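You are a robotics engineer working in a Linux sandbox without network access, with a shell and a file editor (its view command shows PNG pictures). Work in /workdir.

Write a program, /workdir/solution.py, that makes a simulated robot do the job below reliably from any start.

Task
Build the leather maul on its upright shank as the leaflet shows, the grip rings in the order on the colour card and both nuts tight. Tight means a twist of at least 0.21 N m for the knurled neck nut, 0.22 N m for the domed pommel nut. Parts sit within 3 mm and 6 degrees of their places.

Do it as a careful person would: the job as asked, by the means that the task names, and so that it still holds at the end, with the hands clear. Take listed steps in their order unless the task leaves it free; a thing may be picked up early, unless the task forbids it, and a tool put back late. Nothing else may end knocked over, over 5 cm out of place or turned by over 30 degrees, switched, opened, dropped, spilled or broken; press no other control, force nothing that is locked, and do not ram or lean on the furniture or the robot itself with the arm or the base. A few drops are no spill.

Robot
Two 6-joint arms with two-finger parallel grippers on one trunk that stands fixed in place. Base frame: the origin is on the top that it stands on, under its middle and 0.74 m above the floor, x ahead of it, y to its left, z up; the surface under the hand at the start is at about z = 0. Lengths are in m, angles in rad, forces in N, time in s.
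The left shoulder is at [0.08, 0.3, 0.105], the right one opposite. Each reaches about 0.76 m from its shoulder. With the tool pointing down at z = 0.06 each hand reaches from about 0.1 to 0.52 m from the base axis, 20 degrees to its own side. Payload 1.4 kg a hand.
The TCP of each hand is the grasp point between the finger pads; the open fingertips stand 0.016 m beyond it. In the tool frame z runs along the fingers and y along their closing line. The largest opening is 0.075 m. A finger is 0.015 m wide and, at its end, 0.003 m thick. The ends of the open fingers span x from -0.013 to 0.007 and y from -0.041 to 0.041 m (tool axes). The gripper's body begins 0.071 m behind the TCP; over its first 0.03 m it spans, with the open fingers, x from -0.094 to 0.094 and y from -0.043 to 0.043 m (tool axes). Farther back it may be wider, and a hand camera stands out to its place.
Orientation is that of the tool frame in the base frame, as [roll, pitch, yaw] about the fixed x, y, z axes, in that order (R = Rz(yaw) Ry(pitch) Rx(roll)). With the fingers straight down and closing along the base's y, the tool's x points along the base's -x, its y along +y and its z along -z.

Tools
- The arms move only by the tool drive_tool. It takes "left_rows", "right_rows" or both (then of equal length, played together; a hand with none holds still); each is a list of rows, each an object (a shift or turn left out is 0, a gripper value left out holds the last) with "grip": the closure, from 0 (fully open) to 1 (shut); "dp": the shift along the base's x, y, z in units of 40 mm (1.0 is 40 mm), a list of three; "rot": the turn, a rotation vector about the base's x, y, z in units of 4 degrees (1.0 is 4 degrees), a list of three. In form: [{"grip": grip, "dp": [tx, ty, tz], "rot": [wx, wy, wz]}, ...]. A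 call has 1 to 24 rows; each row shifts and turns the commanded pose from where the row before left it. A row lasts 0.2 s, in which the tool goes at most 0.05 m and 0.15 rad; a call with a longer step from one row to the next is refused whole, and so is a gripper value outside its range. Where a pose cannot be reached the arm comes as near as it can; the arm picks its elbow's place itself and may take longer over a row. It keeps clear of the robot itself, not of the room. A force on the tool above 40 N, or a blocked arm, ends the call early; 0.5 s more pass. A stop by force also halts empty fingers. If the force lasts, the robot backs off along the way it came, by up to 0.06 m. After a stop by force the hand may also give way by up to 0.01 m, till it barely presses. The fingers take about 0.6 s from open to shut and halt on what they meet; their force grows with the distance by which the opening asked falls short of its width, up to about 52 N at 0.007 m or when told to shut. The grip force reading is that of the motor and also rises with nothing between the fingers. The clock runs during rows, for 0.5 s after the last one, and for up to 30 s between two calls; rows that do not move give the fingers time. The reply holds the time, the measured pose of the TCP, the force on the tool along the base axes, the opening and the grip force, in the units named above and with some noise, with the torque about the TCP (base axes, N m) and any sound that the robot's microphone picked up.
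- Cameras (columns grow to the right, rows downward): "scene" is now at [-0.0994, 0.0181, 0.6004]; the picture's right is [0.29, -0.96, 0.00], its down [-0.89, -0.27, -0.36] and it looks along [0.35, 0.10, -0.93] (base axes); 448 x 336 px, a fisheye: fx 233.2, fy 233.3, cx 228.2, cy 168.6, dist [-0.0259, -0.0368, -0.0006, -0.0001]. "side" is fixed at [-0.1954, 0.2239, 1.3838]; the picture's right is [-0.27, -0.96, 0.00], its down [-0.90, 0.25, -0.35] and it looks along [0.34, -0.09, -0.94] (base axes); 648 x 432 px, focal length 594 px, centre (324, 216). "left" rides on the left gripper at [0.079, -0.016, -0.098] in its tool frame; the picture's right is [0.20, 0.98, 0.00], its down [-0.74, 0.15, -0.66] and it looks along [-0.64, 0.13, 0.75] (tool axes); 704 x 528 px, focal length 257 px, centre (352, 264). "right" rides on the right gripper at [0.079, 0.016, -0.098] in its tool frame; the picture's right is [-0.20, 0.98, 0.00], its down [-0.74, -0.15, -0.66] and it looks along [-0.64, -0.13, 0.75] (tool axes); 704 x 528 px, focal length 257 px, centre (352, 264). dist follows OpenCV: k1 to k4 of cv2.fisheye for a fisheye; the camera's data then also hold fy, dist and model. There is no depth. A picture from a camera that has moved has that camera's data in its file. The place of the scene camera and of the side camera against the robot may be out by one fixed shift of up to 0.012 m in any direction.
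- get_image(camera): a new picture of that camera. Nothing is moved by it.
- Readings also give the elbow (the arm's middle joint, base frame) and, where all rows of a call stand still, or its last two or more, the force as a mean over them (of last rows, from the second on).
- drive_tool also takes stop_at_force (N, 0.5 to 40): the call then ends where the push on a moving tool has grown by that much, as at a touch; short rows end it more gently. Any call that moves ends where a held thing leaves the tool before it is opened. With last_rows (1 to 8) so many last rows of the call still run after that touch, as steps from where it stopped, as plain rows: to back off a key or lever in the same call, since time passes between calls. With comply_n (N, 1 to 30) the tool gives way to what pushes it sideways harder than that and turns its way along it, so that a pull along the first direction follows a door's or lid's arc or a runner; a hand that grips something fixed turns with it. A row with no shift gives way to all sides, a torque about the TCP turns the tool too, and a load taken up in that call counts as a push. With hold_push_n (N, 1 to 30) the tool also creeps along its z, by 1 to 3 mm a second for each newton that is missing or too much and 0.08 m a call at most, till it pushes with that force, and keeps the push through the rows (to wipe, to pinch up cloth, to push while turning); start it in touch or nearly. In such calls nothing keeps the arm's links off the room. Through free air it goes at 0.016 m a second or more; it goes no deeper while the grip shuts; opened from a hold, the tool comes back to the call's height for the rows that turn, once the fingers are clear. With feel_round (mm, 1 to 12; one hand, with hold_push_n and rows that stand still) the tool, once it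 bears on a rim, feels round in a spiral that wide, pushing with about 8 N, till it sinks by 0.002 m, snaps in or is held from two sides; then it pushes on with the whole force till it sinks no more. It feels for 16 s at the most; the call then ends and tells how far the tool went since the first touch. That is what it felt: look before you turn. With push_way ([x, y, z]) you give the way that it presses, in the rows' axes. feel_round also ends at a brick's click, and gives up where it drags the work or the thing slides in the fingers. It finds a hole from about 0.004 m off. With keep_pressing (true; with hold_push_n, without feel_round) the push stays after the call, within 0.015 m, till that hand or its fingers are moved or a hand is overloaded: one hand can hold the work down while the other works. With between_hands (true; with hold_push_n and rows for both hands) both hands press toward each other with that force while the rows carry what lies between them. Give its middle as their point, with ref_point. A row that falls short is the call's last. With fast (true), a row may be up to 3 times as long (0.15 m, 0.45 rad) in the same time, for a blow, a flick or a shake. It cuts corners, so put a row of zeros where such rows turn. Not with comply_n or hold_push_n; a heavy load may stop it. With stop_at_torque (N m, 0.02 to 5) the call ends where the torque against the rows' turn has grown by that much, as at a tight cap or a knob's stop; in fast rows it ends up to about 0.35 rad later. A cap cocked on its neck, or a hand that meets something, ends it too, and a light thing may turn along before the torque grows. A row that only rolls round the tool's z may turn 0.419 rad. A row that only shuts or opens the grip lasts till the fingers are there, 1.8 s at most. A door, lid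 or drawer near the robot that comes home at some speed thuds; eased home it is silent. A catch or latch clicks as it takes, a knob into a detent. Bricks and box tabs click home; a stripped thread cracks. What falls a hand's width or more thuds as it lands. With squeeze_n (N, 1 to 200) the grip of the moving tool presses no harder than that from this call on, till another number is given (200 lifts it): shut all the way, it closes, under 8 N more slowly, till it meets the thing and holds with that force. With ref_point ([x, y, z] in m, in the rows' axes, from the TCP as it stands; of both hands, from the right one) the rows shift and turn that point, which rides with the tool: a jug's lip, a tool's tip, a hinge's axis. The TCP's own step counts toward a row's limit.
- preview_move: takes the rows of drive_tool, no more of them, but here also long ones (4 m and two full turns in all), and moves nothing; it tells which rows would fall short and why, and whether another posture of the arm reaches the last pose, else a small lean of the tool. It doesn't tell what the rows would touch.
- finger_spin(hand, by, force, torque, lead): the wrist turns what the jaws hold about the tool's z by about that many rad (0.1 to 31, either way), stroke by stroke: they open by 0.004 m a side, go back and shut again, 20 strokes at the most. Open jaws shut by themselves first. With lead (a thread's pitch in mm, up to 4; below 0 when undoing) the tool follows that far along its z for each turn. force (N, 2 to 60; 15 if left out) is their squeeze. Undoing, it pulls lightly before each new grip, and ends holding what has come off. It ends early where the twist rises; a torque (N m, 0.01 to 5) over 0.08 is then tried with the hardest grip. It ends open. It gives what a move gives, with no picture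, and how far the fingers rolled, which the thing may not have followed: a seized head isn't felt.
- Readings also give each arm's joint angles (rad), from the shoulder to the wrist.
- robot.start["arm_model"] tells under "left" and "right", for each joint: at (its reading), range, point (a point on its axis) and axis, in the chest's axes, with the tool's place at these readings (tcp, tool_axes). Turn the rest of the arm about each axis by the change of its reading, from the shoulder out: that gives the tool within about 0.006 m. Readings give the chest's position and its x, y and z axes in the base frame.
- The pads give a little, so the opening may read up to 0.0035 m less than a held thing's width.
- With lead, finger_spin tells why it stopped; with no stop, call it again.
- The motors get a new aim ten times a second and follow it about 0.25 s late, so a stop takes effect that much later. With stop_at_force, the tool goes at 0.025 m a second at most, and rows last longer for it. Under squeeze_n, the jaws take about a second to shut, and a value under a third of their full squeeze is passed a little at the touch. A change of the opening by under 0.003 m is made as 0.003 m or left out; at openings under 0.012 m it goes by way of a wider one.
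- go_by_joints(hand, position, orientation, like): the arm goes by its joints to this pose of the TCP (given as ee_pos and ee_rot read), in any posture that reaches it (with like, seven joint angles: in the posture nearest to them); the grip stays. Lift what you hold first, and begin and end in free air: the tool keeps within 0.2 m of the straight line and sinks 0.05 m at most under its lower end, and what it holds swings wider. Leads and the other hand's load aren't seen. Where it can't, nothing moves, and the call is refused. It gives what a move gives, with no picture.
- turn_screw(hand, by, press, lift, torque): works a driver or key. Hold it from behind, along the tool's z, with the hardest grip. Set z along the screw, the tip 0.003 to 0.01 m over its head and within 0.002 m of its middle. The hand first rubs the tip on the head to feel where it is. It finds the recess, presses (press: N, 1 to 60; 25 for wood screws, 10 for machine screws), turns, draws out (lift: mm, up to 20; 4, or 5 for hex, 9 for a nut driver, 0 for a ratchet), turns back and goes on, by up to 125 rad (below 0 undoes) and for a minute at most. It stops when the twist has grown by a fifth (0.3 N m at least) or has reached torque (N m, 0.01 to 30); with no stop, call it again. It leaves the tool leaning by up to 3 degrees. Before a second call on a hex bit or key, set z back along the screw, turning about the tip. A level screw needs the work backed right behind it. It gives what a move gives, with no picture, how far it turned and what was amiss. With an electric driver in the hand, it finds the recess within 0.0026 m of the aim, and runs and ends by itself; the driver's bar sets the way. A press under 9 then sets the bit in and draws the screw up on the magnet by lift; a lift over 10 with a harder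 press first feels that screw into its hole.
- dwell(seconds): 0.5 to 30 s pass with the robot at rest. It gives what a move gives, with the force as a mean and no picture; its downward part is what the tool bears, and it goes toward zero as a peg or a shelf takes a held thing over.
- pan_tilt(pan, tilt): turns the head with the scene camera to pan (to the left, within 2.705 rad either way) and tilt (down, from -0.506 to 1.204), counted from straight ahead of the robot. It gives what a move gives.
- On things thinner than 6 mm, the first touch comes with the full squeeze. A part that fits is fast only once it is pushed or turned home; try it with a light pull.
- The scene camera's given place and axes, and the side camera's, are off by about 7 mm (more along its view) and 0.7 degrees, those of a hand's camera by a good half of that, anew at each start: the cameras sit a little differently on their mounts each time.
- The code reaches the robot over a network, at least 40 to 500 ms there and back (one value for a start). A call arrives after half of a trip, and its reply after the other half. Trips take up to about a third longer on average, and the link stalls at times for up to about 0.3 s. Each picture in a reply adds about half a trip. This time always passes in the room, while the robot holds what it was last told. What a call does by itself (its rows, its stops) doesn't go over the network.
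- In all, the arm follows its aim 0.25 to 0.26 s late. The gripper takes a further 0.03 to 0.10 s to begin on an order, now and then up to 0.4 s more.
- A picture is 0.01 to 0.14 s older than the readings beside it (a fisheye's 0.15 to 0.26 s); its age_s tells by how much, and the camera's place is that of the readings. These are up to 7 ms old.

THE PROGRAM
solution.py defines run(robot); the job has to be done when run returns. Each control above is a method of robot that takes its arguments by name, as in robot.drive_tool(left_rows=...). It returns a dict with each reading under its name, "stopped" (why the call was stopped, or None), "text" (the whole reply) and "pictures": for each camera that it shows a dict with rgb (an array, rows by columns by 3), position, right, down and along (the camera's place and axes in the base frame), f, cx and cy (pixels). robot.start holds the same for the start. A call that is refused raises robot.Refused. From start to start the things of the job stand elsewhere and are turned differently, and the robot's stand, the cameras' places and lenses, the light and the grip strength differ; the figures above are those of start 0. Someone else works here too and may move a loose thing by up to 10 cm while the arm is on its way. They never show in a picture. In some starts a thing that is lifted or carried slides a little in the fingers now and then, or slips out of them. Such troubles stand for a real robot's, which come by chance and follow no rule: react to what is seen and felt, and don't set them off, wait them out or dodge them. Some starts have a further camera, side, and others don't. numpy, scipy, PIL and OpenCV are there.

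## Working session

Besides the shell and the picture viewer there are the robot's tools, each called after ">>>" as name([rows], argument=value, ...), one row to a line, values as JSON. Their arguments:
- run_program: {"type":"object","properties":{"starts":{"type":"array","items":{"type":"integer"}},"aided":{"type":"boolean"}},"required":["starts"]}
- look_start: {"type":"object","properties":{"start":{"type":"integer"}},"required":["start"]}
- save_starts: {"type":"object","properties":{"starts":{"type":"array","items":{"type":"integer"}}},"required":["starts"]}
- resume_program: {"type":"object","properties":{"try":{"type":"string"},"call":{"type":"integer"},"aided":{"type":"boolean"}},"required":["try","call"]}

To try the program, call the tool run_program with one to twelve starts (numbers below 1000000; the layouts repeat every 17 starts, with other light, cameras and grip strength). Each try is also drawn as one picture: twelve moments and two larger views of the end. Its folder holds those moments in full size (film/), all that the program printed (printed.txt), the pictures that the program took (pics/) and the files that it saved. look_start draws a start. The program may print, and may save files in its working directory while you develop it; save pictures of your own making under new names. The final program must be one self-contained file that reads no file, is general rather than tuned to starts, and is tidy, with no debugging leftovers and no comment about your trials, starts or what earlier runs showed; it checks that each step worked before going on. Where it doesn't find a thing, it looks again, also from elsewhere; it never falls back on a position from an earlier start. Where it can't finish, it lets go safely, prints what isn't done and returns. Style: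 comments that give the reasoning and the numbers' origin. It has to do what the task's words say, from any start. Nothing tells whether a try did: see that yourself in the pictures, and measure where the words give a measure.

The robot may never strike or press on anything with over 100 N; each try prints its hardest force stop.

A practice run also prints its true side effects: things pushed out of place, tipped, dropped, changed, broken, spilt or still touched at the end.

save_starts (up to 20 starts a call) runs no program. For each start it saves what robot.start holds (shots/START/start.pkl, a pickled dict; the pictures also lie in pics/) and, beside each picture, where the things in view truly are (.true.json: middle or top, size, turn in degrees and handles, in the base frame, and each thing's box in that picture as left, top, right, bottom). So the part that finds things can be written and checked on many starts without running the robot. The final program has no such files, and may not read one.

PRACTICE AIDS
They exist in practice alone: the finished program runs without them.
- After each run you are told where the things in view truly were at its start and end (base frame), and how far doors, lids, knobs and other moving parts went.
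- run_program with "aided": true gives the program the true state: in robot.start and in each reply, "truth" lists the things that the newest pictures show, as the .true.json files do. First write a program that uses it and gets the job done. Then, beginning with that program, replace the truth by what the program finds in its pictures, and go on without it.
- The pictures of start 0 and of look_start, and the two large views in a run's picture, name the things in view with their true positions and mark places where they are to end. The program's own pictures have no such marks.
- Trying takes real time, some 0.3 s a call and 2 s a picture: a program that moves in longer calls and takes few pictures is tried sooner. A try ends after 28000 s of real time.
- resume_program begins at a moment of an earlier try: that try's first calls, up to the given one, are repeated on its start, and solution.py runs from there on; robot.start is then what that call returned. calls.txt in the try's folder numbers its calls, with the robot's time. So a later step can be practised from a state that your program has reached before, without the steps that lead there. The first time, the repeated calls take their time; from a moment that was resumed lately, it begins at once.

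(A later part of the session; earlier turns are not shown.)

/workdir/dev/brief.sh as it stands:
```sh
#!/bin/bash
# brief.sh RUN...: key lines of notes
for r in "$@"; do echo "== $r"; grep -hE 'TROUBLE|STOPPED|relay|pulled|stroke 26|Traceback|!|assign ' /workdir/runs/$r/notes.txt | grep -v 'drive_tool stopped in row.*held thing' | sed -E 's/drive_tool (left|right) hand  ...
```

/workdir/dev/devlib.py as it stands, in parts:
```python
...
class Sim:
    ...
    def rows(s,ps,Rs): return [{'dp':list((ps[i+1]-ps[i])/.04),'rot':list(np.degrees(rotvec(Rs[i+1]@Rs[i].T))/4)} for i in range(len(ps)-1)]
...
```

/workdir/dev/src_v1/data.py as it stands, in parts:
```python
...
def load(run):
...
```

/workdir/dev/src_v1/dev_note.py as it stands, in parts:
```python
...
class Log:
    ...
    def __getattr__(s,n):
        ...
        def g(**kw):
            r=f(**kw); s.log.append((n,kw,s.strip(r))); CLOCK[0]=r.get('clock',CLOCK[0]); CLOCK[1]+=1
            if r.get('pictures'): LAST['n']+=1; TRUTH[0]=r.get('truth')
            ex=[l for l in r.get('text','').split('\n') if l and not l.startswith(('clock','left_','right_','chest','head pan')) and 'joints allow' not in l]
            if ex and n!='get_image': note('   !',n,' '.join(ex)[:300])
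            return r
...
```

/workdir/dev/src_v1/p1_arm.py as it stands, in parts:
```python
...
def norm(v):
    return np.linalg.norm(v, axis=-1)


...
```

```bash
cd /workdir/src; cat > drops.py <<'E'
# where each part that left the fingers came to lie
import sys,glob,pickle,numpy as np
np.set_printoptions(precision=3,suppress=True,linewidth=200)
for d in sorted(sum((glob.glob(f'/workdir/runs/{a}*') for a in sys.argv[1:]),[])):
    try: log=pickle.load(open(d+'/log.pkl','rb'))
    except Exception: continue
    for i,(n,kw,r) in enumerate(log):
        if 'left the tool' not in (r.get('stopped') or ''): continue
        h='left' if 'left_rows' in kw else 'right'; p=np.array(r[h+'_ee_pos']); T=[]
        before=[(k,t) for k in range(i-1,i-6,-1) for t in log[k][2].get('truth') or [] if h+'_ee_pos' in log[k][2] and np.linalg.norm(np.array(t['centre'])-log[k][2][h+'_ee_pos'])<.035]
        name=before[0][1]['name'] if before else '?'
        old=[np.array(t['centre']) for k in range(max(i-12,0),i) for t in log[k][2].get('truth') or []]
        for k in range(i,min(i+12,len(log))):
            for t in log[k][2].get('truth') or []:
                c=np.array(t['centre'])
                if t['name']==name and not any(np.linalg.norm(c-o)<.003 for o in old): T.append((c,t['tilt']))
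        print(d[-11:],i,name,'hand at',p,'thud' in r['text'],'->',T[0] if T else None,T[-1] if T else None)
E
python3 drops.py 01 02; W=210 ../dev/brief.sh 024_start38 024_start39 024_start42 024_start47 | grep -v "assign\|stroke"
```

```text
/020_start3 704 domed pommel nut hand at [ 0.328 -0.004  0.25 ] False -> None None
/020_start3 709 domed pommel nut hand at [ 0.325 -0.008  0.253] False -> None None
/020_start3 714 domed pommel nut hand at [ 0.328 -0.002  0.249] False -> None None
/020_start3 719 domed pommel nut hand at [ 0.327 -0.004  0.25 ] False -> None None
/020_start3 729 domed pommel nut hand at [ 0.327 -0.007  0.253] False -> None None
/020_start3 734 domed pommel nut hand at [ 0.328 -0.004  0.25 ] False -> None None
/020_start3 739 domed pommel nut hand at [ 0.325 -0.005  0.251] False -> None None
/020_start3 744 domed pommel nut hand at [ 0.324 -0.006  0.251] False -> None None
/020_start3 749 domed pommel nut hand at [ 0.33  -0.003  0.247] False -> None None
/020_start3 754 domed pommel nut hand at [ 0.325 -0.006  0.25 ] False -> None None
/021_start0 263 wide brass washer hand at [0.28  0.061 0.107] False -> None None
/023_start0 94 wide brass washer hand at [0.233 0.39  0.053] False -> None None
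/023_start0 680 domed pommel nut hand at [0.133 0.046 0.158] False -> (array([0.12 , 0.066, 0.011]), 0) (array([0.12 , 0.066, 0.011]), 0)
023_start19 322 leather grip ring hand at [0.206 0.05  0.07 ] False -> (array([0.223, 0.075, 0.005]), 0) (array([0.223, 0.075, 0.005]), 0)
023_start19 336 leather grip ring hand at [0.211 0.068 0.062] False -> None None
023_start19 531 leather grip ring hand at [0.269 0.048 0.25 ] True -> (array([0.268, 0.028, 0.005]), 0) (array([0.268, 0.028, 0.005]), 0)
024_start38 289 wide brass washer hand at [0.329 0.217 0.118] False -> (array([0.336, 0.206, 0.086]), 6) (array([0.337, 0.207, 0.086]), 7)
024_start38 294 wide brass washer hand at [0.32  0.218 0.116] False -> None None
024_start38 299 wide brass washer hand at [0.321 0.22  0.116] False -> None None
024_start38 306 wide brass washer hand at [0.321 0.219 0.116] False -> None None
024_start38 310 wide brass washer hand at [0.32  0.214 0.116] False -> (array([0.34 , 0.206, 0.087]), 9) (array([0.34 , 0.206, 0.087]), 9)
024_start38 315 wide brass washer hand at [0.321 0.213 0.117] False -> None None
024_start38 320 wide brass washer hand at [0.321 0.213 0.117] False -> None None
024_start38 348 knurled neck nut hand at [0.304 0.219 0.13 ] False -> (array([0.335, 0.213, 0.096]), 4) (array([0.335, 0.213, 0.096]), 4)
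024_start50 102 wide brass washer hand at [ 0.312 -0.053  0.182] False -> (array([ 0.346, -0.039,  0.004]), 0) (array([ 0.346, -0.039,  0.004]), 0)
024_start50 124 wide brass washer hand at [ 0.311 -0.063  0.182] False -> (array([ 0.34 , -0.057,  0.004]), 0) (array([ 0.34 , -0.057,  0.004]), 0)
024_start50 655 domed pommel nut hand at [ 0.241 -0.202  0.239] True -> (array([ 0.441, -0.685,  0.018]), 97) (array([-0.417, -0.341, -0.729]), 180)
== 024_start38
[318s #146]    ! OOR left: row 6 (row 6: the arm would meet the robot's body; short by 0.01 m and 0.052 rad)
[318s #147]    ! OOR left: row 1 (row 1: the arm would meet the robot's body; short by 0.016 m and 0.07 rad)
[320s #148]    ! OOR left: row 1 (row 1: the arm would meet the robot's body; short by 0.015 m and 0.07 rad)
[320s #148] TROUBLE the left arm finds no free way
[598s #266]    ! OOR left: row 5 (row 5: the arm would meet the robot's body; short by 0.003 m and 0.0 rad)
[598s #266] TROUBLE the left arm was stopped (left hand out of reach, approached as far as the arm can: row 5 (row 5: the arm would meet the robot's body; short by 0.003 m and 0.0 rad))
[612s #273]    ! OOR left: row 8 (row 8: the arm would meet the robot's body; short by 0.004 m and 0.017 rad)
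[613s #274]    ! OOR left: row 1 (row 1: the arm would meet the robot's body; short by 0.004 m and 0.017 rad)
[614s #275]    ! OOR left: row 1 (row 1: the arm would meet the robot's body; short by 0.003 m and 0.017 rad)
[614s #275] TROUBLE the left arm finds no free way
[707s #331]    ! drive_tool stops so far: 1, the hardest at 48 N stopped in row 3 (left hand): the force on the tool passed its limit at 48 N (the readings are from after the stop); 
[707s #331] TROUBLE the left arm was stopped (stopped in row 3 (left hand): the force on the tool passed its limit at 48 N (the readings are from after the stop); )
[708s #332]    ! drive_tool stops so far: 1, the hardest at 48 N
[710s #333]    ! drive_tool stops so far: 1, the hardest at 48 N
[711s #334]    ! drive_tool stops so far: 1, the hardest at 48 N
[714s #335]    ! drive_tool stops so far: 1, the hardest at 48 N
[716s #336]    ! drive_tool stops so far: 1, the hardest at 48 N
[717s #337]    ! drive_tool stops so far: 1, the hardest at 48 N
[719s #338]    ! drive_tool stops so far: 1, the hardest at 48 N
[720s #339]    ! drive_tool stops so far: 1, the hardest at 48 N
[726s #340]    ! drive_tool stops so far: 1, the hardest at 48 N
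[729s #341]    ! drive_tool stops so far: 1, the hardest at 48 N
[731s #342]    ! drive_tool stops so far: 1, the hardest at 48 N
[734s #343]    ! drive_tool stops so far: 1, the hardest at 48 N
[735s #344]    ! drive_tool stops so far: 1, the hardest at 48 N
[736s #345]    ! drive_tool stops so far: 1, the hardest at 48 N
[738s #346]    ! drive_tool stops so far: 1, the hardest at 48 N
[739s #347]    ! drive_tool stops so far: 1, the hardest at 48 N
[743s #348]    ! drive_tool stops so far: 1, the hardest at 48 N stopped in row 16 (right hand): the held thing left the tool; 
[745s #349]    ! drive_tool stops so far: 1, the hardest at 48 N
[748s #350]    ! drive_tool stops so far: 1, the hardest at 48 N
[749s #351]    ! drive_tool stops so far: 1, the hardest at 48 N
[750s #352]    ! drive_tool stops so far: 1, the hardest at 48 N
[752s #353]    ! drive_tool stops so far: 1, the hardest at 48 N
[753s #354]    ! drive_tool stops so far: 1, the hardest at 48 N
[755s #355]    ! drive_tool stops so far: 1, the hardest at 48 N
[756s #356]    ! drive_tool stops so far: 1, the hardest at 48 N
[758s #357]    ! drive_tool stops so far: 1, the hardest at 48 N
[760s #358]    ! drive_tool stops so far: 1, the hardest at 48 N
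[761s #359]    ! drive_tool stops so far: 1, the hardest at 48 N
[763s #360]    ! drive_tool stops so far: 1, the hardest at 48 N
[765s #361]    ! drive_tool stops so far: 1, the hardest at 48 N
[771s #363]    ! drive_tool stops so far: 1, the hardest at 48 N
[774s #364]    ! drive_tool stops so far: 1, the hardest at 48 N
[776s #365]    ! drive_tool stops so far: 1, the hardest at 48 N
[781s #366]    ! drive_tool stops so far: 1, the hardest at 48 N
[784s #367]    ! drive_tool stops so far: 1, the hardest at 48 N
[786s #369]    ! drive_tool stops so far: 1, the hardest at 48 N
[788s #370]    ! drive_tool stops so far: 1, the hardest at 48 N
[789s #371]    ! drive_tool stops so far: 1, the hardest at 48 N
[790s #372]    ! drive_tool stops so far: 1, the hardest at 48 N
[792s #373]    ! drive_tool stops so far: 1, the hardest at 48 N
[794s #374]    ! drive_tool stops so far: 1, the hardest at 48 N
[796s #375]    ! drive_tool stops so far: 1, the hardest at 48 N
[798s #376]    ! drive_tool stops so far: 1, the hardest at 48 N
[800s #377]    ! drive_tool stops so far: 1, the hardest at 48 N
[802s #378]    ! drive_tool stops so far: 1, the hardest at 48 N
[808s #379]    ! drive_tool stops so far: 1, the hardest at 48 N
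[811s #380]    ! drive_tool stops so far: 1, the hardest at 48 N
[812s #381]    ! drive_tool stops so far: 1, the hardest at 48 N
[814s #382]    ! drive_tool stops so far: 1, the hardest at 48 N
[815s #383]    ! drive_tool stops so far: 1, the hardest at 48 N
[818s #386]    ! drive_tool stops so far: 1, the hardest at 48 N
[820s #389]    ! drive_tool stops so far: 1, the hardest at 48 N
[821s #390]    ! drive_tool stops so far: 1, the hardest at 48 N
[823s #391]    ! drive_tool stops so far: 1, the hardest at 48 N
[824s #392]    ! drive_tool stops so far: 1, the hardest at 48 N
[825s #393]    ! drive_tool stops so far: 1, the hardest at 48 N
[829s #395]    ! drive_tool stops so far: 1, the hardest at 48 N
[832s #396]    ! drive_tool stops so far: 1, the hardest at 48 N
[834s #397]    ! drive_tool stops so far: 1, the hardest at 48 N
[836s #398]    ! drive_tool stops so far: 1, the hardest at 48 N
[837s #399]    ! drive_tool stops so far: 1, the hardest at 48 N
[839s #400]    ! drive_tool stops so far: 1, the hardest at 48 N
[846s #402]    ! drive_tool stops so far: 1, the hardest at 48 N
[848s #403]    ! drive_tool stops so far: 1, the hardest at 48 N
[850s #404]    ! drive_tool stops so far: 1, the hardest at 48 N
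[853s #405]    ! drive_tool stops so far: 1, the hardest at 48 N
[856s #406]    ! drive_tool stops so far: 1, the hardest at 48 N
[858s #408]    ! drive_tool stops so far: 1, the hardest at 48 N
[860s #409]    ! drive_tool stops so far: 1, the hardest at 48 N
[862s #410]    ! drive_tool stops so far: 1, the hardest at 48 N
[863s #411]    ! drive_tool stops so far: 1, the hardest at 48 N
[865s #412]    ! drive_tool stops so far: 1, the hardest at 48 N
[868s #413]    ! drive_tool stops so far: 1, the hardest at 48 N
[870s #414]    ! drive_tool stops so far: 1, the hardest at 48 N
[872s #415]    ! drive_tool stops so far: 1, the hardest at 48 N
[878s #416]    ! drive_tool stops so far: 1, the hardest at 48 N
[881s #417]    ! drive_tool stops so far: 1, the hardest at 48 N
[882s #418]    ! drive_tool stops so far: 1, the hardest at 48 N
[884s #421]    ! drive_tool stops so far: 1, the hardest at 48 N
[886s #422]    ! drive_tool stops so far: 1, the hardest at 48 N
[887s #423]    ! drive_tool stops so far: 1, the hardest at 48 N
[891s #425]    ! drive_tool stops so far: 1, the hardest at 48 N
[893s #426]    ! drive_tool stops so far: 1, the hardest at 48 N
[896s #427]    ! drive_tool stops so far: 1, the hardest at 48 N
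[898s #428]    ! drive_tool stops so far: 1, the hardest at 48 N
[899s #429]    ! drive_tool stops so far: 1, the hardest at 48 N
[901s #430]    ! drive_tool stops so far: 1, the hardest at 48 N
[908s #432]    ! drive_tool stops so far: 1, the hardest at 48 N
[910s #433]    ! drive_tool stops so far: 1, the hardest at 48 N
[912s #434]    ! drive_tool stops so far: 1, the hardest at 48 N
[915s #435]    ! drive_tool stops so far: 1, the hardest at 48 N
[918s #436]    ! drive_tool stops so far: 1, the hardest at 48 N
[921s #438]    ! drive_tool stops so far: 1, the hardest at 48 N
[922s #439]    ! drive_tool stops so far: 1, the hardest at 48 N
[924s #440]    ! drive_tool stops so far: 1, the hardest at 48 N
[926s #441]    ! drive_tool stops so far: 1, the hardest at 48 N
[927s #442]    ! drive_tool stops so far: 1, the hardest at 48 N
[930s #443]    ! drive_tool stops so far: 1, the hardest at 48 N
[933s #444]    ! drive_tool stops so far: 1, the hardest at 48 N
[934s #445]    ! drive_tool stops so far: 1, the hardest at 48 N
[936s #446]    ! drive_tool stops so far: 1, the hardest at 48 N
[942s #447]    ! drive_tool stops so far: 1, the hardest at 48 N
[945s #448]    ! drive_tool stops so far: 1, the hardest at 48 N
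[946s #449]    ! drive_tool stops so far: 1, the hardest at 48 N
[949s #452]    ! drive_tool stops so far: 1, the hardest at 48 N
[950s #453]    ! drive_tool stops so far: 1, the hardest at 48 N
[954s #455]    ! drive_tool stops so far: 1, the hardest at 48 N
[957s #456]    ! drive_tool stops so far: 1, the hardest at 48 N
[959s #457]    ! drive_tool stops so far: 1, the hardest at 48 N
[960s #458]    ! drive_tool stops so far: 1, the hardest at 48 N
[962s #459]    ! drive_tool stops so far: 1, the hardest at 48 N
[964s #460]    ! drive_tool stops so far: 1, the hardest at 48 N
[970s #462]    ! drive_tool stops so far: 1, the hardest at 48 N
[973s #463]    ! drive_tool stops so far: 1, the hardest at 48 N
[975s #464]    ! drive_tool stops so far: 1, the hardest at 48 N
[977s #465]    ! drive_tool stops so far: 1, the hardest at 48 N
[980s #466]    ! drive_tool stops so far: 1, the hardest at 48 N
[983s #468]    ! drive_tool stops so far: 1, the hardest at 48 N
[984s #469]    ! drive_tool stops so far: 1, the hardest at 48 N
[986s #470]    ! drive_tool stops so far: 1, the hardest at 48 N
[987s #471]    ! drive_tool stops so far: 1, the hardest at 48 N
[988s #472]    ! drive_tool stops so far: 1, the hardest at 48 N
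[990s #473]    ! drive_tool stops so far: 1, the hardest at 48 N
[992s #474]    ! drive_tool stops so far: 1, the hardest at 48 N
[994s #475]    ! drive_tool stops so far: 1, the hardest at 48 N
[997s #476]    ! drive_tool stops so far: 1, the hardest at 48 N
[999s #477]    ! drive_tool stops so far: 1, the hardest at 48 N
[1005s #478]    ! drive_tool stops so far: 1, the hardest at 48 N
[1008s #479]    ! drive_tool stops so far: 1, the hardest at 48 N
[1009s #480]    ! drive_tool stops so far: 1, the hardest at 48 N
[1012s #483]    ! drive_tool stops so far: 1, the hardest at 48 N
[1013s #484]    ! drive_tool stops so far: 1, the hardest at 48 N
[1014s #485]    ! drive_tool stops so far: 1, the hardest at 48 N
[1016s #486]    ! drive_tool stops so far: 1, the hardest at 48 N
[1020s #488]    ! drive_tool stops so far: 1, the hardest at 48 N
[1022s #489]    ! drive_tool stops so far: 1, the hardest at 48 N
[1024s #490]    ! drive_tool stops so far: 1, the hardest at 48 N
[1025s #491]    ! drive_tool stops so far: 1, the hardest at 48 N
[1028s #492]    ! drive_tool stops so far: 1, the hardest at 48 N
[1030s #494]    ! drive_tool stops so far: 1, the hardest at 48 N
[1034s #495]    ! drive_tool stops so far: 1, the hardest at 48 N
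[1036s #496]    ! drive_tool stops so far: 1, the hardest at 48 N
[1038s #498]    ! drive_tool stops so far: 1, the hardest at 48 N
[1039s #499]    ! drive_tool stops so far: 1, the hardest at 48 N
[1041s #500]    ! drive_tool stops so far: 1, the hardest at 48 N
[1042s #501]    ! drive_tool stops so far: 1, the hardest at 48 N
[1044s #502]    ! drive_tool stops so far: 1, the hardest at 48 N
[1045s #503]    ! drive_tool stops so far: 1, the hardest at 48 N
[1047s #504]    ! drive_tool stops so far: 1, the hardest at 48 N
[1049s #505]    ! drive_tool stops so far: 1, the hardest at 48 N
[1052s #506]    ! drive_tool stops so far: 1, the hardest at 48 N
[1054s #507]    ! drive_tool stops so far: 1, the hardest at 48 N
[1056s #508]    ! drive_tool stops so far: 1, the hardest at 48 N
[1057s #509]    ! drive_tool stops so far: 1, the hardest at 48 N
[1059s #510]    ! drive_tool stops so far: 1, the hardest at 48 N
[1061s #513]    ! drive_tool stops so far: 1, the hardest at 48 N
[1062s #514]    ! drive_tool stops so far: 1, the hardest at 48 N
[1064s #515]    ! drive_tool stops so far: 1, the hardest at 48 N
[1065s #516]    ! drive_tool stops so far: 1, the hardest at 48 N
[1066s #517]    ! drive_tool stops so far: 1, the hardest at 48 N
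[1070s #519]    ! drive_tool stops so far: 1, the hardest at 48 N
[1072s #520]    ! drive_tool stops so far: 1, the hardest at 48 N
[1074s #521]    ! drive_tool stops so far: 1, the hardest at 48 N
[1076s #522]    ! drive_tool stops so far: 1, the hardest at 48 N
[1078s #523]    ! drive_tool stops so far: 1, the hardest at 48 N
[1081s #525]    ! drive_tool stops so far: 1, the hardest at 48 N
< truncated lines 207-463 >
...l stops so far: 1, the hardest at 48 N
[1662s #820]    ! drive_tool stops so far: 1, the hardest at 48 N
[1664s #821]    ! drive_tool stops so far: 1, the hardest at 48 N
[1666s #822]    ! drive_tool stops so far: 1, the hardest at 48 N
[1670s #823]    ! drive_tool stops so far: 1, the hardest at 48 N
[1671s #824]    ! drive_tool stops so far: 1, the hardest at 48 N
[1675s #825]    ! drive_tool stops so far: 1, the hardest at 48 N
[1676s #826]    ! drive_tool stops so far: 1, the hardest at 48 N
[1678s #827]    ! drive_tool stops so far: 1, the hardest at 48 N
[1682s #828]    ! drive_tool stops so far: 1, the hardest at 48 N
[1683s #829]    ! drive_tool stops so far: 1, the hardest at 48 N
[1687s #830]    ! drive_tool stops so far: 1, the hardest at 48 N
[1689s #831]    ! drive_tool stops so far: 1, the hardest at 48 N
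[1693s #832]    ! drive_tool stops so far: 1, the hardest at 48 N
[1694s #833]    ! drive_tool stops so far: 1, the hardest at 48 N
[1698s #834]    ! drive_tool stops so far: 1, the hardest at 48 N
[1699s #835]    ! drive_tool stops so far: 1, the hardest at 48 N
[1701s #836]    ! drive_tool stops so far: 1, the hardest at 48 N
[1704s #837]    ! drive_tool stops so far: 1, the hardest at 48 N
[1706s #838]    ! drive_tool stops so far: 1, the hardest at 48 N
[1710s #839]    ! drive_tool stops so far: 1, the hardest at 48 N
[1711s #840]    ! drive_tool stops so far: 1, the hardest at 48 N
[1713s #841]    ! drive_tool stops so far: 1, the hardest at 48 N
[1717s #842]    ! drive_tool stops so far: 1, the hardest at 48 N
[1718s #843]    ! drive_tool stops so far: 1, the hardest at 48 N
[1722s #844]    ! drive_tool stops so far: 1, the hardest at 48 N
[1723s #845]    ! drive_tool stops so far: 1, the hardest at 48 N
[1725s #846]    ! drive_tool stops so far: 1, the hardest at 48 N
[1729s #847]    ! drive_tool stops so far: 1, the hardest at 48 N
[1730s #848]    ! drive_tool stops so far: 1, the hardest at 48 N
[1734s #849]    ! drive_tool stops so far: 1, the hardest at 48 N
[1735s #850]    ! drive_tool stops so far: 1, the hardest at 48 N
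[1737s #851]    ! drive_tool stops so far: 1, the hardest at 48 N
[1741s #852]    ! drive_tool stops so far: 1, the hardest at 48 N
[1742s #853]    ! drive_tool stops so far: 1, the hardest at 48 N
[1746s #854]    ! drive_tool stops so far: 1, the hardest at 48 N
[1747s #855]    ! drive_tool stops so far: 1, the hardest at 48 N
[1748s #856]    ! drive_tool stops so far: 1, the hardest at 48 N
[1750s #857]    ! drive_tool stops so far: 1, the hardest at 48 N
[1754s #858]    ! drive_tool stops so far: 1, the hardest at 48 N
[1755s #859]    ! drive_tool stops so far: 1, the hardest at 48 N
[1758s #860]    ! drive_tool stops so far: 1, the hardest at 48 N
[1760s #861]    ! drive_tool stops so far: 1, the hardest at 48 N
[1761s #862]    ! drive_tool stops so far: 1, the hardest at 48 N
[1763s #863]    ! drive_tool stops so far: 1, the hardest at 48 N
[1764s #864]    ! drive_tool stops so far: 1, the hardest at 48 N
[1766s #865]    ! drive_tool stops so far: 1, the hardest at 48 N
[1768s #866]    ! drive_tool stops so far: 1, the hardest at 48 N
[1770s #867]    ! drive_tool stops so far: 1, the hardest at 48 N
[1771s #868]    ! drive_tool stops so far: 1, the hardest at 48 N
[1772s #869]    ! drive_tool stops so far: 1, the hardest at 48 N
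[1774s #870]    ! drive_tool stops so far: 1, the hardest at 48 N
[1776s #872]    ! drive_tool stops so far: 1, the hardest at 48 N
[1779s #873]    ! drive_tool stops so far: 1, the hardest at 48 N
[1780s #874]    ! drive_tool stops so far: 1, the hardest at 48 N
== 024_start39
[130s #60] TROUBLE the fingers did not close on the head
[1067s #596] pulled 1.576 [-0.5  1.3 -6.5]
== 024_start42
[502s #265]    ! OOR right: row 3 (row 3: the arm would meet the robot's body; short by 0.008 m and 0.0 rad)
[502s #265] TROUBLE the right arm was stopped (right hand out of reach, approached as far as the arm can: row 3 (row 3: the arm would meet the robot's body; short by 0.008 m and 0.0 rad))
[520s #280]    ! OOR right: row 1 (row 1: the arm would meet the robot's body; short by 0.003 m and 0.0 rad)
[520s #280] TROUBLE the right arm was stopped (right hand out of reach, approached as far as the arm can: row 1 (row 1: the arm would meet the robot's body; short by 0.003 m and 0.0 rad))
[1077s #638] pulled 1.376 [ 0.2  0.7 -7. ]
== 024_start47
[196s #86]    ! OOR right: row 5 (row 5: the arm would meet the robot's body; short by 0.005 m and 0.0 rad)
[196s #86] TROUBLE the right arm was stopped (right hand out of reach, approached as far as the arm can: row 5 (row 5: the arm would meet the robot's body; short by 0.005 m and 0.0 rad))
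[1233s #582]    ! drive_tool stops so far: 1, the hardest at 40 N stopped in row 1 (right hand): the force on the tool passed its limit at 40 N (the readings are from after the stop); 
[1233s #582] TROUBLE the fingers did not close on the pommel nut
[1235s #583]    ! drive_tool stops so far: 1, the hardest at 40 N
[1240s #584]    ! drive_tool stops so far: 1, the hardest at 40 N
[1242s #585]    ! drive_tool stops so far: 1, the hardest at 40 N
[1244s #586]    ! drive_tool stops so far: 1, the hardest at 40 N
[1246s #587]    ! drive_tool stops so far: 1, the hardest at 40 N
[1249s #588]    ! drive_tool stops so far: 1, the hardest at 40 N
[1252s #589]    ! drive_tool stops so far: 1, the hardest at 40 N
[1256s #591]    ! drive_tool stops so far: 1, the hardest at 40 N
[1258s #592]    ! drive_tool stops so far: 1, the hardest at 40 N
[1261s #594]    ! drive_tool stops so far: 1, the hardest at 40 N
[1263s #595]    ! drive_tool stops so far: 1, the hardest at 40 N
[1264s #596]    ! drive_tool stops so far: 1, the hardest at 40 N
[1266s #597]    ! drive_tool stops so far: 1, the hardest at 40 N
[1267s #598]    ! drive_tool stops so far: 1, the hardest at 40 N
[1269s #599]    ! drive_tool stops so far: 1, the hardest at 40 N
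[1271s #600]    ! drive_tool stops so far: 1, the hardest at 40 N
[1274s #601]    ! drive_tool stops so far: 1, the hardest at 40 N
[1275s #602]    ! drive_tool stops so far: 1, the hardest at 40 N
[1278s #603]    ! drive_tool stops so far: 1, the hardest at 40 N
[1284s #604]    ! drive_tool stops so far: 1, the hardest at 40 N
[1285s #605]    ! drive_tool stops so far: 1, the hardest at 40 N
[1287s #606]    ! drive_tool stops so far: 1, the hardest at 40 N
[1290s #609]    ! drive_tool stops so far: 1, the hardest at 40 N
[1291s #610]    ! drive_tool stops so far: 1, the hardest at 40 N
[1294s #613]    ! drive_tool stops so far: 1, the hardest at 40 N
[1296s #614]    ! drive_tool stops so far: 1, the hardest at 40 N
[1297s #615]    ! drive_tool stops so far: 1, the hardest at 40 N
[1298s #616]    ! drive_tool stops so far: 1, the hardest at 40 N
[1300s #617]    ! drive_tool stops so far: 1, the hardest at 40 N
[1304s #619]    ! drive_tool stops so far: 1, the hardest at 40 N
[1310s #620]    ! drive_tool stops so far: 1, the hardest at 40 N
[1311s #621]    ! drive_tool stops so far: 1, the hardest at 40 N
[1314s #622]    ! drive_tool stops so far: 1, the hardest at 40 N
[1316s #623]    ! drive_tool stops so far: 1, the hardest at 40 N
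[1316s #623] pulled 1.588 [-0.5  0.3 -5.4]
[1317s #624]    ! drive_tool stops so far: 1, the hardest at 40 N
[1319s #625]    ! drive_tool stops so far: 1, the hardest at 40 N
[1321s #626]    ! drive_tool stops so far: 1, the hardest at 40 N
[1323s #627]    ! drive_tool stops so far: 1, the hardest at 40 N
[1326s #628]    ! drive_tool stops so far: 1, the hardest at 40 N
[1328s #629]    ! drive_tool stops so far: 1, the hardest at 40 N
[1331s #630]    ! drive_tool stops so far: 1, the hardest at 40 N
[1332s #631]    ! drive_tool stops so far: 1, the hardest at 40 N
[1334s #632]    ! drive_tool stops so far: 1, the hardest at 40 N
[1338s #633]    ! drive_tool stops so far: 1, the hardest at 40 N
[1340s #634]    ! drive_tool stops so far: 1, the hardest at 40 N
[1344s #635]    ! drive_tool stops so far: 1, the hardest at 40 N
[1345s #636]    ! drive_tool stops so far: 1, the hardest at 40 N
[1347s #637]    ! drive_tool stops so far: 1, the hardest at 40 N
[1351s #638]    ! drive_tool stops so far: 1, the hardest at 40 N
[1353s #639]    ! drive_tool stops so far: 1, the hardest at 40 N
[1357s #640]    ! drive_tool stops so far: 1, the hardest at 40 N
[1358s #641]    ! drive_tool stops so far: 1, the hardest at 40 N
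[1360s #642]    ! drive_tool stops so far: 1, the hardest at 40 N
[1365s #643]    ! drive_tool stops so far: 1, the hardest at 40 N
[1366s #644]    ! drive_tool stops so far: 1, the hardest at 40 N
[1370s #645]    ! drive_tool stops so far: 1, the hardest at 40 N
[1372s #646]    ! drive_tool stops so far: 1, the hardest at 40 N
[1376s #647]    ! drive_tool stops so far: 1, the hardest at 40 N
[1377s #648]    ! drive_tool stops so far: 1, the hardest at 40 N
[1381s #649]    ! drive_tool stops so far: 1, the hardest at 40 N
[1383s #650]    ! drive_tool stops so far: 1, the hardest at 40 N
[1387s #651]    ! drive_tool stops so far: 1, the hardest at 40 N
[1388s #652]    ! drive_tool stops so far: 1, the hardest at 40 N
[1391s #653]    ! drive_tool stops so far: 1, the hardest at 40 N
[1393s #654]    ! drive_tool stops so far: 1, the hardest at 40 N
[1395s #655]    ! drive_tool stops so far: 1, the hardest at 40 N
[1397s #656]    ! drive_tool stops so far: 1, the hardest at 40 N
[1398s #657]    ! drive_tool stops so far: 1, the hardest at 40 N
[1400s #658]    ! drive_tool stops so far: 1, the hardest at 40 N
[1402s #659]    ! drive_tool stops so far: 1, the hardest at 40 N
[1404s #660]    ! drive_tool stops so far: 1, the hardest at 40 N
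[1405s #661]    ! drive_tool stops so far: 1, the hardest at 40 N
[1409s #662]    ! drive_tool stops so far: 1, the hardest at 40 N
[1410s #663]    ! drive_tool stops so far: 1, the hardest at 40 N
[1412s #664]    ! drive_tool stops so far: 1, the hardest at 40 N
[1416s #665]    ! drive_tool stops so far: 1, the hardest at 40 N
[1418s #666]    ! drive_tool stops so far: 1, the hardest at 40 N
[1422s #667]    ! drive_tool stops so far: 1, the hardest at 40 N
[1423s #668]    ! drive_tool stops so far: 1, the hardest at 40 N
[1428s #669]    ! drive_tool stops so far: 1, the hardest at 40 N
[1429s #670]    ! drive_tool stops so far: 1, the hardest at 40 N
[1433s #671]    ! drive_tool stops so far: 1, the hardest at 40 N
[1435s #672]    ! drive_tool stops so far: 1, the hardest at 40 N
[1439s #673]    ! drive_tool stops so far: 1, the hardest at 40 N
[1440s #674]    ! drive_tool stops so far: 1, the hardest at 40 N
[1444s #675]    ! drive_tool stops so far: 1, the hardest at 40 N
[1446s #676]    ! drive_tool stops so far: 1, the hardest at 40 N
[1450s #677]    ! drive_tool stops so far: 1, the hardest at 40 N
[1452s #678]    ! drive_tool stops so far: 1, the hardest at 40 N
[1456s #679]    ! drive_tool stops so far: 1, the hardest at 40 N
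[1458s #680]    ! drive_tool stops so far: 1, the hardest at 40 N
[1462s #681]    ! drive_tool stops so far: 1, the hardest at 40 N
[1464s #682]    ! drive_tool stops so far: 1, the hardest at 40 N
[1468s #683]    ! drive_tool stops so far: 1, the hardest at 40 N
[1470s #684]    ! drive_tool stops so far: 1, the hardest at 40 N
[1471s #685]    ! drive_tool stops so far: 1, the hardest at 40 N
[1475s #686]    ! drive_tool stops so far: 1, the hardest at 40 N
[1477s #687]    ! drive_tool stops so far: 1, the hardest at 40 N
[1481s #688]    ! drive_tool stops so far: 1, the hardest at 40 N
[1482s #689]    ! drive_tool stops so far: 1, the hardest at 40 N
[1487s #690]    ! drive_tool stops so far: 1, the hardest at 40 N
[1488s #691]    ! drive_tool stops so far: 1, the hardest at 40 N
[1492s #692]    ! drive_tool stops so far: 1, the hardest at 40 N
[1494s #693]    ! drive_tool stops so far: 1, the hardest at 40 N
[1498s #694]    ! drive_tool stops so far: 1, the hardest at 40 N
[1499s #695]    ! drive_tool stops so far: 1, the hardest at 40 N
[1504s #696]    ! drive_tool stops so far: 1, the hardest at 40 N
[1506s #697]    ! drive_tool stops so far: 1, the hardest at 40 N
[1510s #698]    ! drive_tool stops so far: 1, the hardest at 40 N
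[1511s #699]    ! drive_tool stops so far: 1, the hardest at 40 N
[1514s #700]    ! drive_tool stops so far: 1, the hardest at 40 N
[1516s #701]    ! drive_tool stops so far: 1, the hardest at 40 N
[1518s #702]    ! drive_tool stops so far: 1, the hardest at 40 N
[1520s #703]    ! drive_tool stops so far: 1, the hardest at 40 N
[1523s #704]    ! drive_tool stops so far: 1, the hardest at 40 N
[1524s #705]    ! drive_tool stops so far: 1, the hardest at 40 N
[1526s #706]    ! drive_tool stops so far: 1, the hardest at 40 N
[1527s #707]    ! drive_tool stops so far: 1, the hardest at 40 N
[1528s #708]    ! drive_tool stops so far: 1, the hardest at 40 N
[1532s #709]    ! drive_tool stops so far: 1, the hardest at 40 N
[1534s #710]    ! drive_tool stops so far: 1, the hardest at 40 N
[1538s #711]    ! drive_tool stops so far: 1, the hardest at 40 N
[1539s #712]    ! drive_tool stops so far: 1, the hardest at 40 N
[1544s #713]    ! drive_tool stops so far: 1, the hardest at 40 N
[1545s #714]    ! drive_tool stops so far: 1, the hardest at 40 N
[1549s #715]    ! drive_tool stops so far: 1, the hardest at 40 N
[1551s #716]    ! drive_tool stops so far: 1, the hardest at 40 N
[1555s #717]    ! drive_tool stops so far: 1, the hardest at 40 N
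[1557s #718]    ! drive_tool stops so far: 1, the hardest at 40 N
[1561s #719]    ! drive_tool stops so far: 1, the hardest at 40 N
[1562s #720]    ! drive_tool stops so far: 1, the hardest at 40 N
[1564s #721]    ! drive_tool stops so far: 1, the hardest at 40 N
[1568s #722]    ! drive_tool stops so far: 1, the hardest at 40 N
[1569s #723]    ! drive_tool stops so far: 1, the hardest at 40 N
[1574s #724]    ! drive_tool stops so far: 1, the hardest at 40 N
[1575s #725]    ! drive_tool stops so far: 1, the hardest at 40 N
[1580s #726]    ! drive_tool stops so far: 1, the hardest at 40 N
[1581s #727]    ! drive_tool stops so far: 1, the hardest at 40 N
[1584s #728]    ! drive_tool stops so far: 1, the hardest at 40 N
[1586s #729]    ! drive_tool stops so far: 1, the hardest at 40 N
[1588s #730]    ! drive_tool stops so far: 1, the hardest at 40 N
[1589s #731]    ! drive_tool stops so far: 1, the hardest at 40 N
[1591s #732]    ! drive_tool stops so far: 1, the hardest at 40 N
[1592s #733]    ! drive_tool stops so far: 1, the hardest at 40 N
[1594s #734]    ! drive_tool stops so far: 1, the hardest at 40 N
[1596s #735]    ! drive_tool stops so far: 1, the hardest at 40 N
[1597s #736]    ! drive_tool stops so far: 1, the hardest at 40 N
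[1600s #737]    ! drive_tool stops so far: 1, the hardest at 40 N
[1602s #739]    ! drive_tool stops so far: 1, the hardest at 40 N
[1603s #740]    ! drive_tool stops so far: 1, the hardest at 40 N
[1606s #741]    ! drive_tool stops so far: 1, the hardest at 40 N
```

```bash
cd /workdir/src; sed -i "s/not l.startswith(('clock',/not l.startswith(('stops so far','clock',/" dev_note.py; for r in ../runs/024*; do sed -i -E '/! drive_tool stops so far: [0-9]+, the hardest at [0-9]+ N$/d; s/stops so far: [0-9]+, the hardest at [0-9]+ N //; s/; the commanded pose is now the measured one//' $r/notes.txt; done; awk '/#25[0-9]\]|#2[6-9][0-9]\]|#3[0-6][0-9]\]/' ../runs/024_start38/notes.txt | grep -v "checkpoint\|clarity" | cut -c1-150 | head -75
```

```text
[578s #254] stroke 110 -1.1 31.7 0.76 [-2.1 -2.9 -0.1] [3.14 2.79 0.36] 53.4
[578s #254]    TRUE nut [(0.095, 101.0, 0), (0.11, -92.0, 0)]
[587s #259] stroke 26 -1.1 31.7 0.43 [-0.7 -0.9  0.4] [1.37 1.1  0.99] 53.9
[587s #259]    TRUE nut [(0.095, 100.0, 0), (0.11, -92.0, 0)]
[594s #263] stroke 26 -1.1 31.7 0.49 [-0.9 -0.9  0.8] [1.26 1.5  0.72] 54.3
[594s #263]    TRUE nut [(0.095, 100.0, 0), (0.11, -92.0, 0)]
[598s #266]    ! drive_tool left hand out of reach, approached as far as the arm can: row 5 (row 5: the arm would meet the robot's body; short by 0.00
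[598s #266] TROUBLE the left arm was stopped (left hand out of reach, approached as far as the arm can: row 5 (row 5: the arm would meet the robot's b
[605s #270] close in left 55.0 [ 34.91 -75.09]
[612s #273]    ! drive_tool left hand out of reach, approached as far as the arm can: row 8 (row 8: the arm would meet the robot's body; short by 0.00
[613s #274]    ! drive_tool left hand out of reach, approached as far as the arm can: row 1 (row 1: the arm would meet the robot's body; short by 0.00
[614s #275]    ! drive_tool left hand out of reach, approached as far as the arm can: row 1 (row 1: the arm would meet the robot's body; short by 0.00
[614s #275] TROUBLE the left arm finds no free way
[622s #279] close in left 50.0 [ 34.91 -75.09]
[641s #289]    ! drive_tool stopped in row 13 (left hand): the held thing left the tool
[641s #289] stroke 110 -1.1 0.0 0 [-0.7  2.2  1.8] [1.34 4.   9.18] 41.7
[641s #289]    TRUE nut [(0.097, 101.0, 6), (0.112, -90.0, 6)]
[650s #294]    ! drive_tool stopped in row 4 (left hand): the held thing left the tool
[650s #294] stroke 26 -2.5 0.0 0 [-2.7  0.9  1.7] [-6.37  5.33  6.84] 40.0
[650s #294]    TRUE nut [(0.097, 101.0, 6), (0.112, -90.0, 6)]
[658s #299]    ! drive_tool stopped in row 4 (left hand): the held thing left the tool
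[658s #299] stroke 26 -2.7 0.0 0 [-0.6 -0.6 -0.8] [-5.35  6.91  7.14] 38.2
[658s #299]    TRUE nut [(0.097, 101.0, 7), (0.112, -90.0, 7)]
[669s #306]    ! drive_tool stopped in row 4 (left hand): the held thing left the tool
[669s #306] stroke 26 -2.7 0.0 0 [-1.8  2.   1.3] [-5.4   5.66  7.39] 39.5
[669s #306]    TRUE nut [(0.097, 101.0, 7), (0.112, -90.0, 7)]
[676s #310]    ! drive_tool stopped in row 4 (left hand): the held thing left the tool
[676s #310] stroke 26 -2.7 0.0 0 [-2.7  1.4  2.1] [-6.27  0.77  7.39] 40.1
[676s #310]    TRUE nut [(0.097, 101.0, 8), (0.112, -90.0, 8)]
[684s #315]    ! drive_tool stopped in row 4 (left hand): the held thing left the tool
[684s #315] stroke 26 -2.7 0.0 0 [-3.1  1.   1. ] [-5.04  0.21  7.94] 38.0
[684s #315]    TRUE nut [(0.097, 101.0, 9), (0.112, -90.0, 9)]
[691s #320]    ! drive_tool stopped in row 4 (left hand): the held thing left the tool
[691s #320] stroke 26 -2.9 0.0 0 [ 1.1  0.5 -0.4] [-5.01 -0.22  8.38] 41.3
[691s #320]    TRUE nut [(0.097, 100.0, 9), (0.112, -90.0, 9)]
[697s #324] stroke 26 -32.6 0.0 None [-8.8  2.5  8. ] [-5.71  0.15  5.91] 39.8
[697s #324]    TRUE nut [(0.097, 100.0, 9), (0.112, -90.0, 9)]
[703s #328] stroke 26 -32.6 0.0 None [-9.9  1.4  7.1] [-10.53   0.16  -0.89] 41.7
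[703s #328]    TRUE nut [(0.097, 98.0, 9), (0.112, -90.0, 9)]
[707s #331]    ! drive_tool stopped in row 3 (left hand): the force on the tool passed its limit at 48 N (the readings are from after the stop)
[707s #331] TROUBLE the left arm was stopped (stopped in row 3 (left hand): the force on the tool passed its limit at 48 N (the readings are from afte
[717s #337] close in right 55.0 [117.29   7.29]
[743s #348]    ! drive_tool stopped in row 16 (right hand): the held thing left the tool
[743s #348] stroke 110 -0.6 0.0 0 [-0.4 -0.8  0.8] [-8.25  1.   11.06] 37.0
[743s #348]    TRUE nut [(0.096, 98.0, 4), (0.111, -90.0, 4)]
[752s #353] stroke 26 -1.1 32.0 0.5 [ 1.7 -1.9 -0.5] [ 0.11 -0.51 -1.48] 54.3
[752s #353]    TRUE nut [(0.095, 96.0, 1), (0.11, -91.0, 1)]
[760s #358] stroke 26 -1.1 32.0 0.47 [ 1.6 -1.2  0.1] [1.11 0.66 0.32] 53.7
[760s #358]    TRUE nut [(0.095, 96.0, 1), (0.11, -91.0, 1)]
[765s #362]    rise 1.5 0.578 this view 1.5 0.578
[765s #362] assigned [7. 0. 1. 6. 7. 2. 1. 0. 6. 1. 0.]
[765s #362] plan 3 ring [0.37 0.06] 0.715 left
```

```bash
cd /workdir/src; awk '/#5[6-9][0-9]\]/' ../runs/024_start47/notes.txt | grep -v "checkpoint\|clarity" | cut -c1-170 | head -14; cat > calls.py <<'E'
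import sys,pickle,numpy as np
run,a,b=sys.argv[1],int(sys.argv[2]),int(sys.argv[3]); key=sys.argv[4] if len(sys.argv)>4 else 'zzz'
log=pickle.load(open(f'/workdir/runs/{run}/log.pkl','rb'))
for i in range(a,b+1):
    n,kw,r=log[i]; h='left' if 'left_rows' in kw else 'right'; rows=kw.get(h+'_rows') or []
    P=[(t['centre'],t['tilt']) for t in r.get('truth') or [] if key in t['name']]
    if n=='drive_tool': print(i,h[0],len(rows),rows[0].get('grip',''),r[h+'_ee_pos'],r[h+'_ee_rot'],r[h+'_finger_gap'],r[h+'_force'],P[:2],(r['stopped'] or '')[:30])
    else: print(i,n,P[:2])
E
python3 calls.py 024_start47 574 584 pommel; echo; awk '/#(4[5-9]|5[0-9]|6[0-9])\]/' ../runs/024_start39/notes.txt | grep -v "checkpoint\|clarity" | cut -c1-170 | head; python3 calls.py 024_start39 52 62 head
```

```text
[1198s #560]    rod right -0.2 range 0.131
[1198s #561]    part [-3.75 -0.5 ] 0.0 0.912
[1198s #561]    rod left -0.8 range 0.275
[1198s #561] align [-3.73 -1.19  0.  ]
[1207s #566] aimed [0.35 0.64 6.42]
[1207s #567]    TRUE along,side,up [1.31 0.56 6.  ] tilt 1 model up 6.439
[1211s #568] sunk 12.141 [  0.26  -0.01 -12.14] [0.2 0.  0.5]
[1212s #569] let down 16.126 17.0 [ 0.7  0.1 -0.3]
[1216s #572]    rise 0.0 0.85 this view 0.0 0.85
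[1216s #572] assigned [0.]
[1216s #572] plan 13 pommel nut [ 0.29 -0.34] 0.685 right
[1232s #581] take pommel nut right -24 40 off [-0.45 -0.34  1.43] map [ 0.55 -0.43]
[1233s #582]    ! drive_tool stopped in row 1 (right hand): the force on the tool passed its limit at 40 N (the readings are from after the stop)
[1233s #582] TROUBLE the fingers did not close on the pommel nut
574 r 11  [0.2877, -0.333, 0.0785] [3.142, 0.71, 2.724] 0.0517 [0.3, 0.4, 0.1] [([0.297, -0.337, 0.011], 0)] 
575 get_image [([0.297, -0.337, 0.011], 0)]
576 r 4  [0.2868, -0.3348, 0.0459] [-3.134, 0.716, 2.712] 0.0517 [-0.4, -0.7, -0.4] [([0.297, -0.337, 0.011], 0)] 
577 r 2  [0.2867, -0.3346, 0.0437] [-3.134, 0.715, 2.717] 0.0517 [-1.3, 1.1, 0.3] [([0.297, -0.337, 0.011], 0)] 
578 r 5  [0.2866, -0.3331, 0.0212] [-3.136, 0.717, 2.721] 0.0516 [-4.0, 0.5, 7.7] [([0.297, -0.337, 0.011], 0)] 
579 r 2  [0.2866, -0.3331, 0.021] [-3.136, 0.717, 2.721] 0.0516 [-4.9, 0.4, 9.3] [([0.297, -0.337, 0.011], 0)] 
580 r 2  [0.2864, -0.3335, 0.0208] [-3.136, 0.717, 2.717] 0.0515 [-9.1, 1.4, 11.8] [([0.297, -0.337, 0.011], 0)] 
581 r 2  [0.2863, -0.3337, 0.0203] [-3.134, 0.714, 2.723] 0.0515 [-8.2, 1.2, 13.5] [([0.297, -0.337, 0.011], 0)] 
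582 r 1 1.0 [0.2887, -0.3336, 0.0212] [-3.14, 0.721, 2.719] 0.0466 [0.1, -0.5, -0.2] [([0.297, -0.337, 0.011], 0)] stopped in row 1 (right hand):
583 l 1 0.0 [0.1953, -0.07, 0.2821] [2.745, 0.983, 0.9] 0.075 [-0.1, 0.1, 0.2] [([0.297, -0.337, 0.011], 0)] 
584 l 24  [0.2114, 0.359, 0.2802] [3.105, 0.843, -2.836] 0.075 [-0.4, -0.4, -0.3] [([0.297, -0.337, 0.011], 0)] 

[93s #45] refined 0.423 [ 0.33 -5.  ] 0.0 [328.33   7.  ]
[93s #45] refined 0.43 [22.33 -5.  ] -2.674 [572.33 171.  ]
[93s #45] refined 0.29 [ -5.67 -10.67] 1.819 [ 556.33 -314.67]
[93s #45] fingers [2, 0]
[99s #47] card 0.504 0.046 [[-0.87 -1.33 -1.52] [-0.17 -0.4  -0.83] [-1.83 -0.54 -0.43] [-0.89 -1.39 -1.63] [-0.12 -1.08 -1.75] [-0.93 -1.4  -1.65] [-1.84 -0.55 -0.45] [-
[99s #47] assigned [0. 2. 2. 3. 1. 1. 1. 2. 0. 2. 2. 3. 1. 0.]
[99s #47] plan 0 head [0.29 0.13] 0.963 right
[128s #59] take head right 47 55 off [ 0.3   0.52 -0.33] map [-0.2  -0.19]
[130s #60] TROUBLE the fingers did not close on the head
[144s #66] assign [25.  1.  2.  3.  1.  1.  1.  3.  0.  2.  1.  3.  1.  0.]
52 get_image [([0.294, 0.128, 0.03], 0)]
53 r 21  [0.2865, 0.1165, 0.1032] [3.093, 0.901, -2.367] 0.072 [0.0, 0.5, -0.1] [([0.38, 0.153, 0.03], 0)] 
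54 r 4  [0.2907, 0.1161, 0.0769] [3.053, 0.929, -2.426] 0.072 [0.8, -0.2, 0.5] [([0.38, 0.153, 0.03], 0)] 
55 r 2  [0.2901, 0.1153, 0.0692] [3.063, 0.907, -2.412] 0.072 [-1.4, -0.5, 1.4] [([0.38, 0.153, 0.03], 0)] 
56 r 2  [0.2879, 0.116, 0.0695] [3.063, 0.909, -2.405] 0.072 [-0.3, 1.3, -0.5] [([0.38, 0.153, 0.03], 0)] 
57 r 4  [0.2883, 0.1171, 0.0488] [3.058, 0.916, -2.408] 0.072 [0.2, 0.2, 0.8] [([0.38, 0.153, 0.03], 0)] 
58 r 2  [0.2884, 0.117, 0.045] [3.065, 0.909, -2.405] 0.072 [0.2, -0.7, 0.2] [([0.38, 0.153, 0.03], 0)] 
59 r 2  [0.2886, 0.1173, 0.0456] [3.066, 0.916, -2.405] 0.072 [1.1, -0.6, 0.0] [([0.38, 0.153, 0.03], 0)] 
60 r 1 1.0 [0.2885, 0.1168, 0.0449] [3.064, 0.914, -2.41] 0.0 [0.6, 0.5, 0.7] [([0.38, 0.153, 0.03], 0)] 
61 l 1 0.0 [0.2022, 0.3673, 0.2665] [3.14, 0.773, -2.702] 0.075 [0.8, -0.1, -0.7] [([0.38, 0.153, 0.03], 0)] 
62 r 1 0.0 [0.2886, 0.117, 0.0448] [3.065, 0.915, -2.409] 0.075 [0.8, -0.2, 0.1] [([0.38, 0.153, 0.03], 0)] 
```

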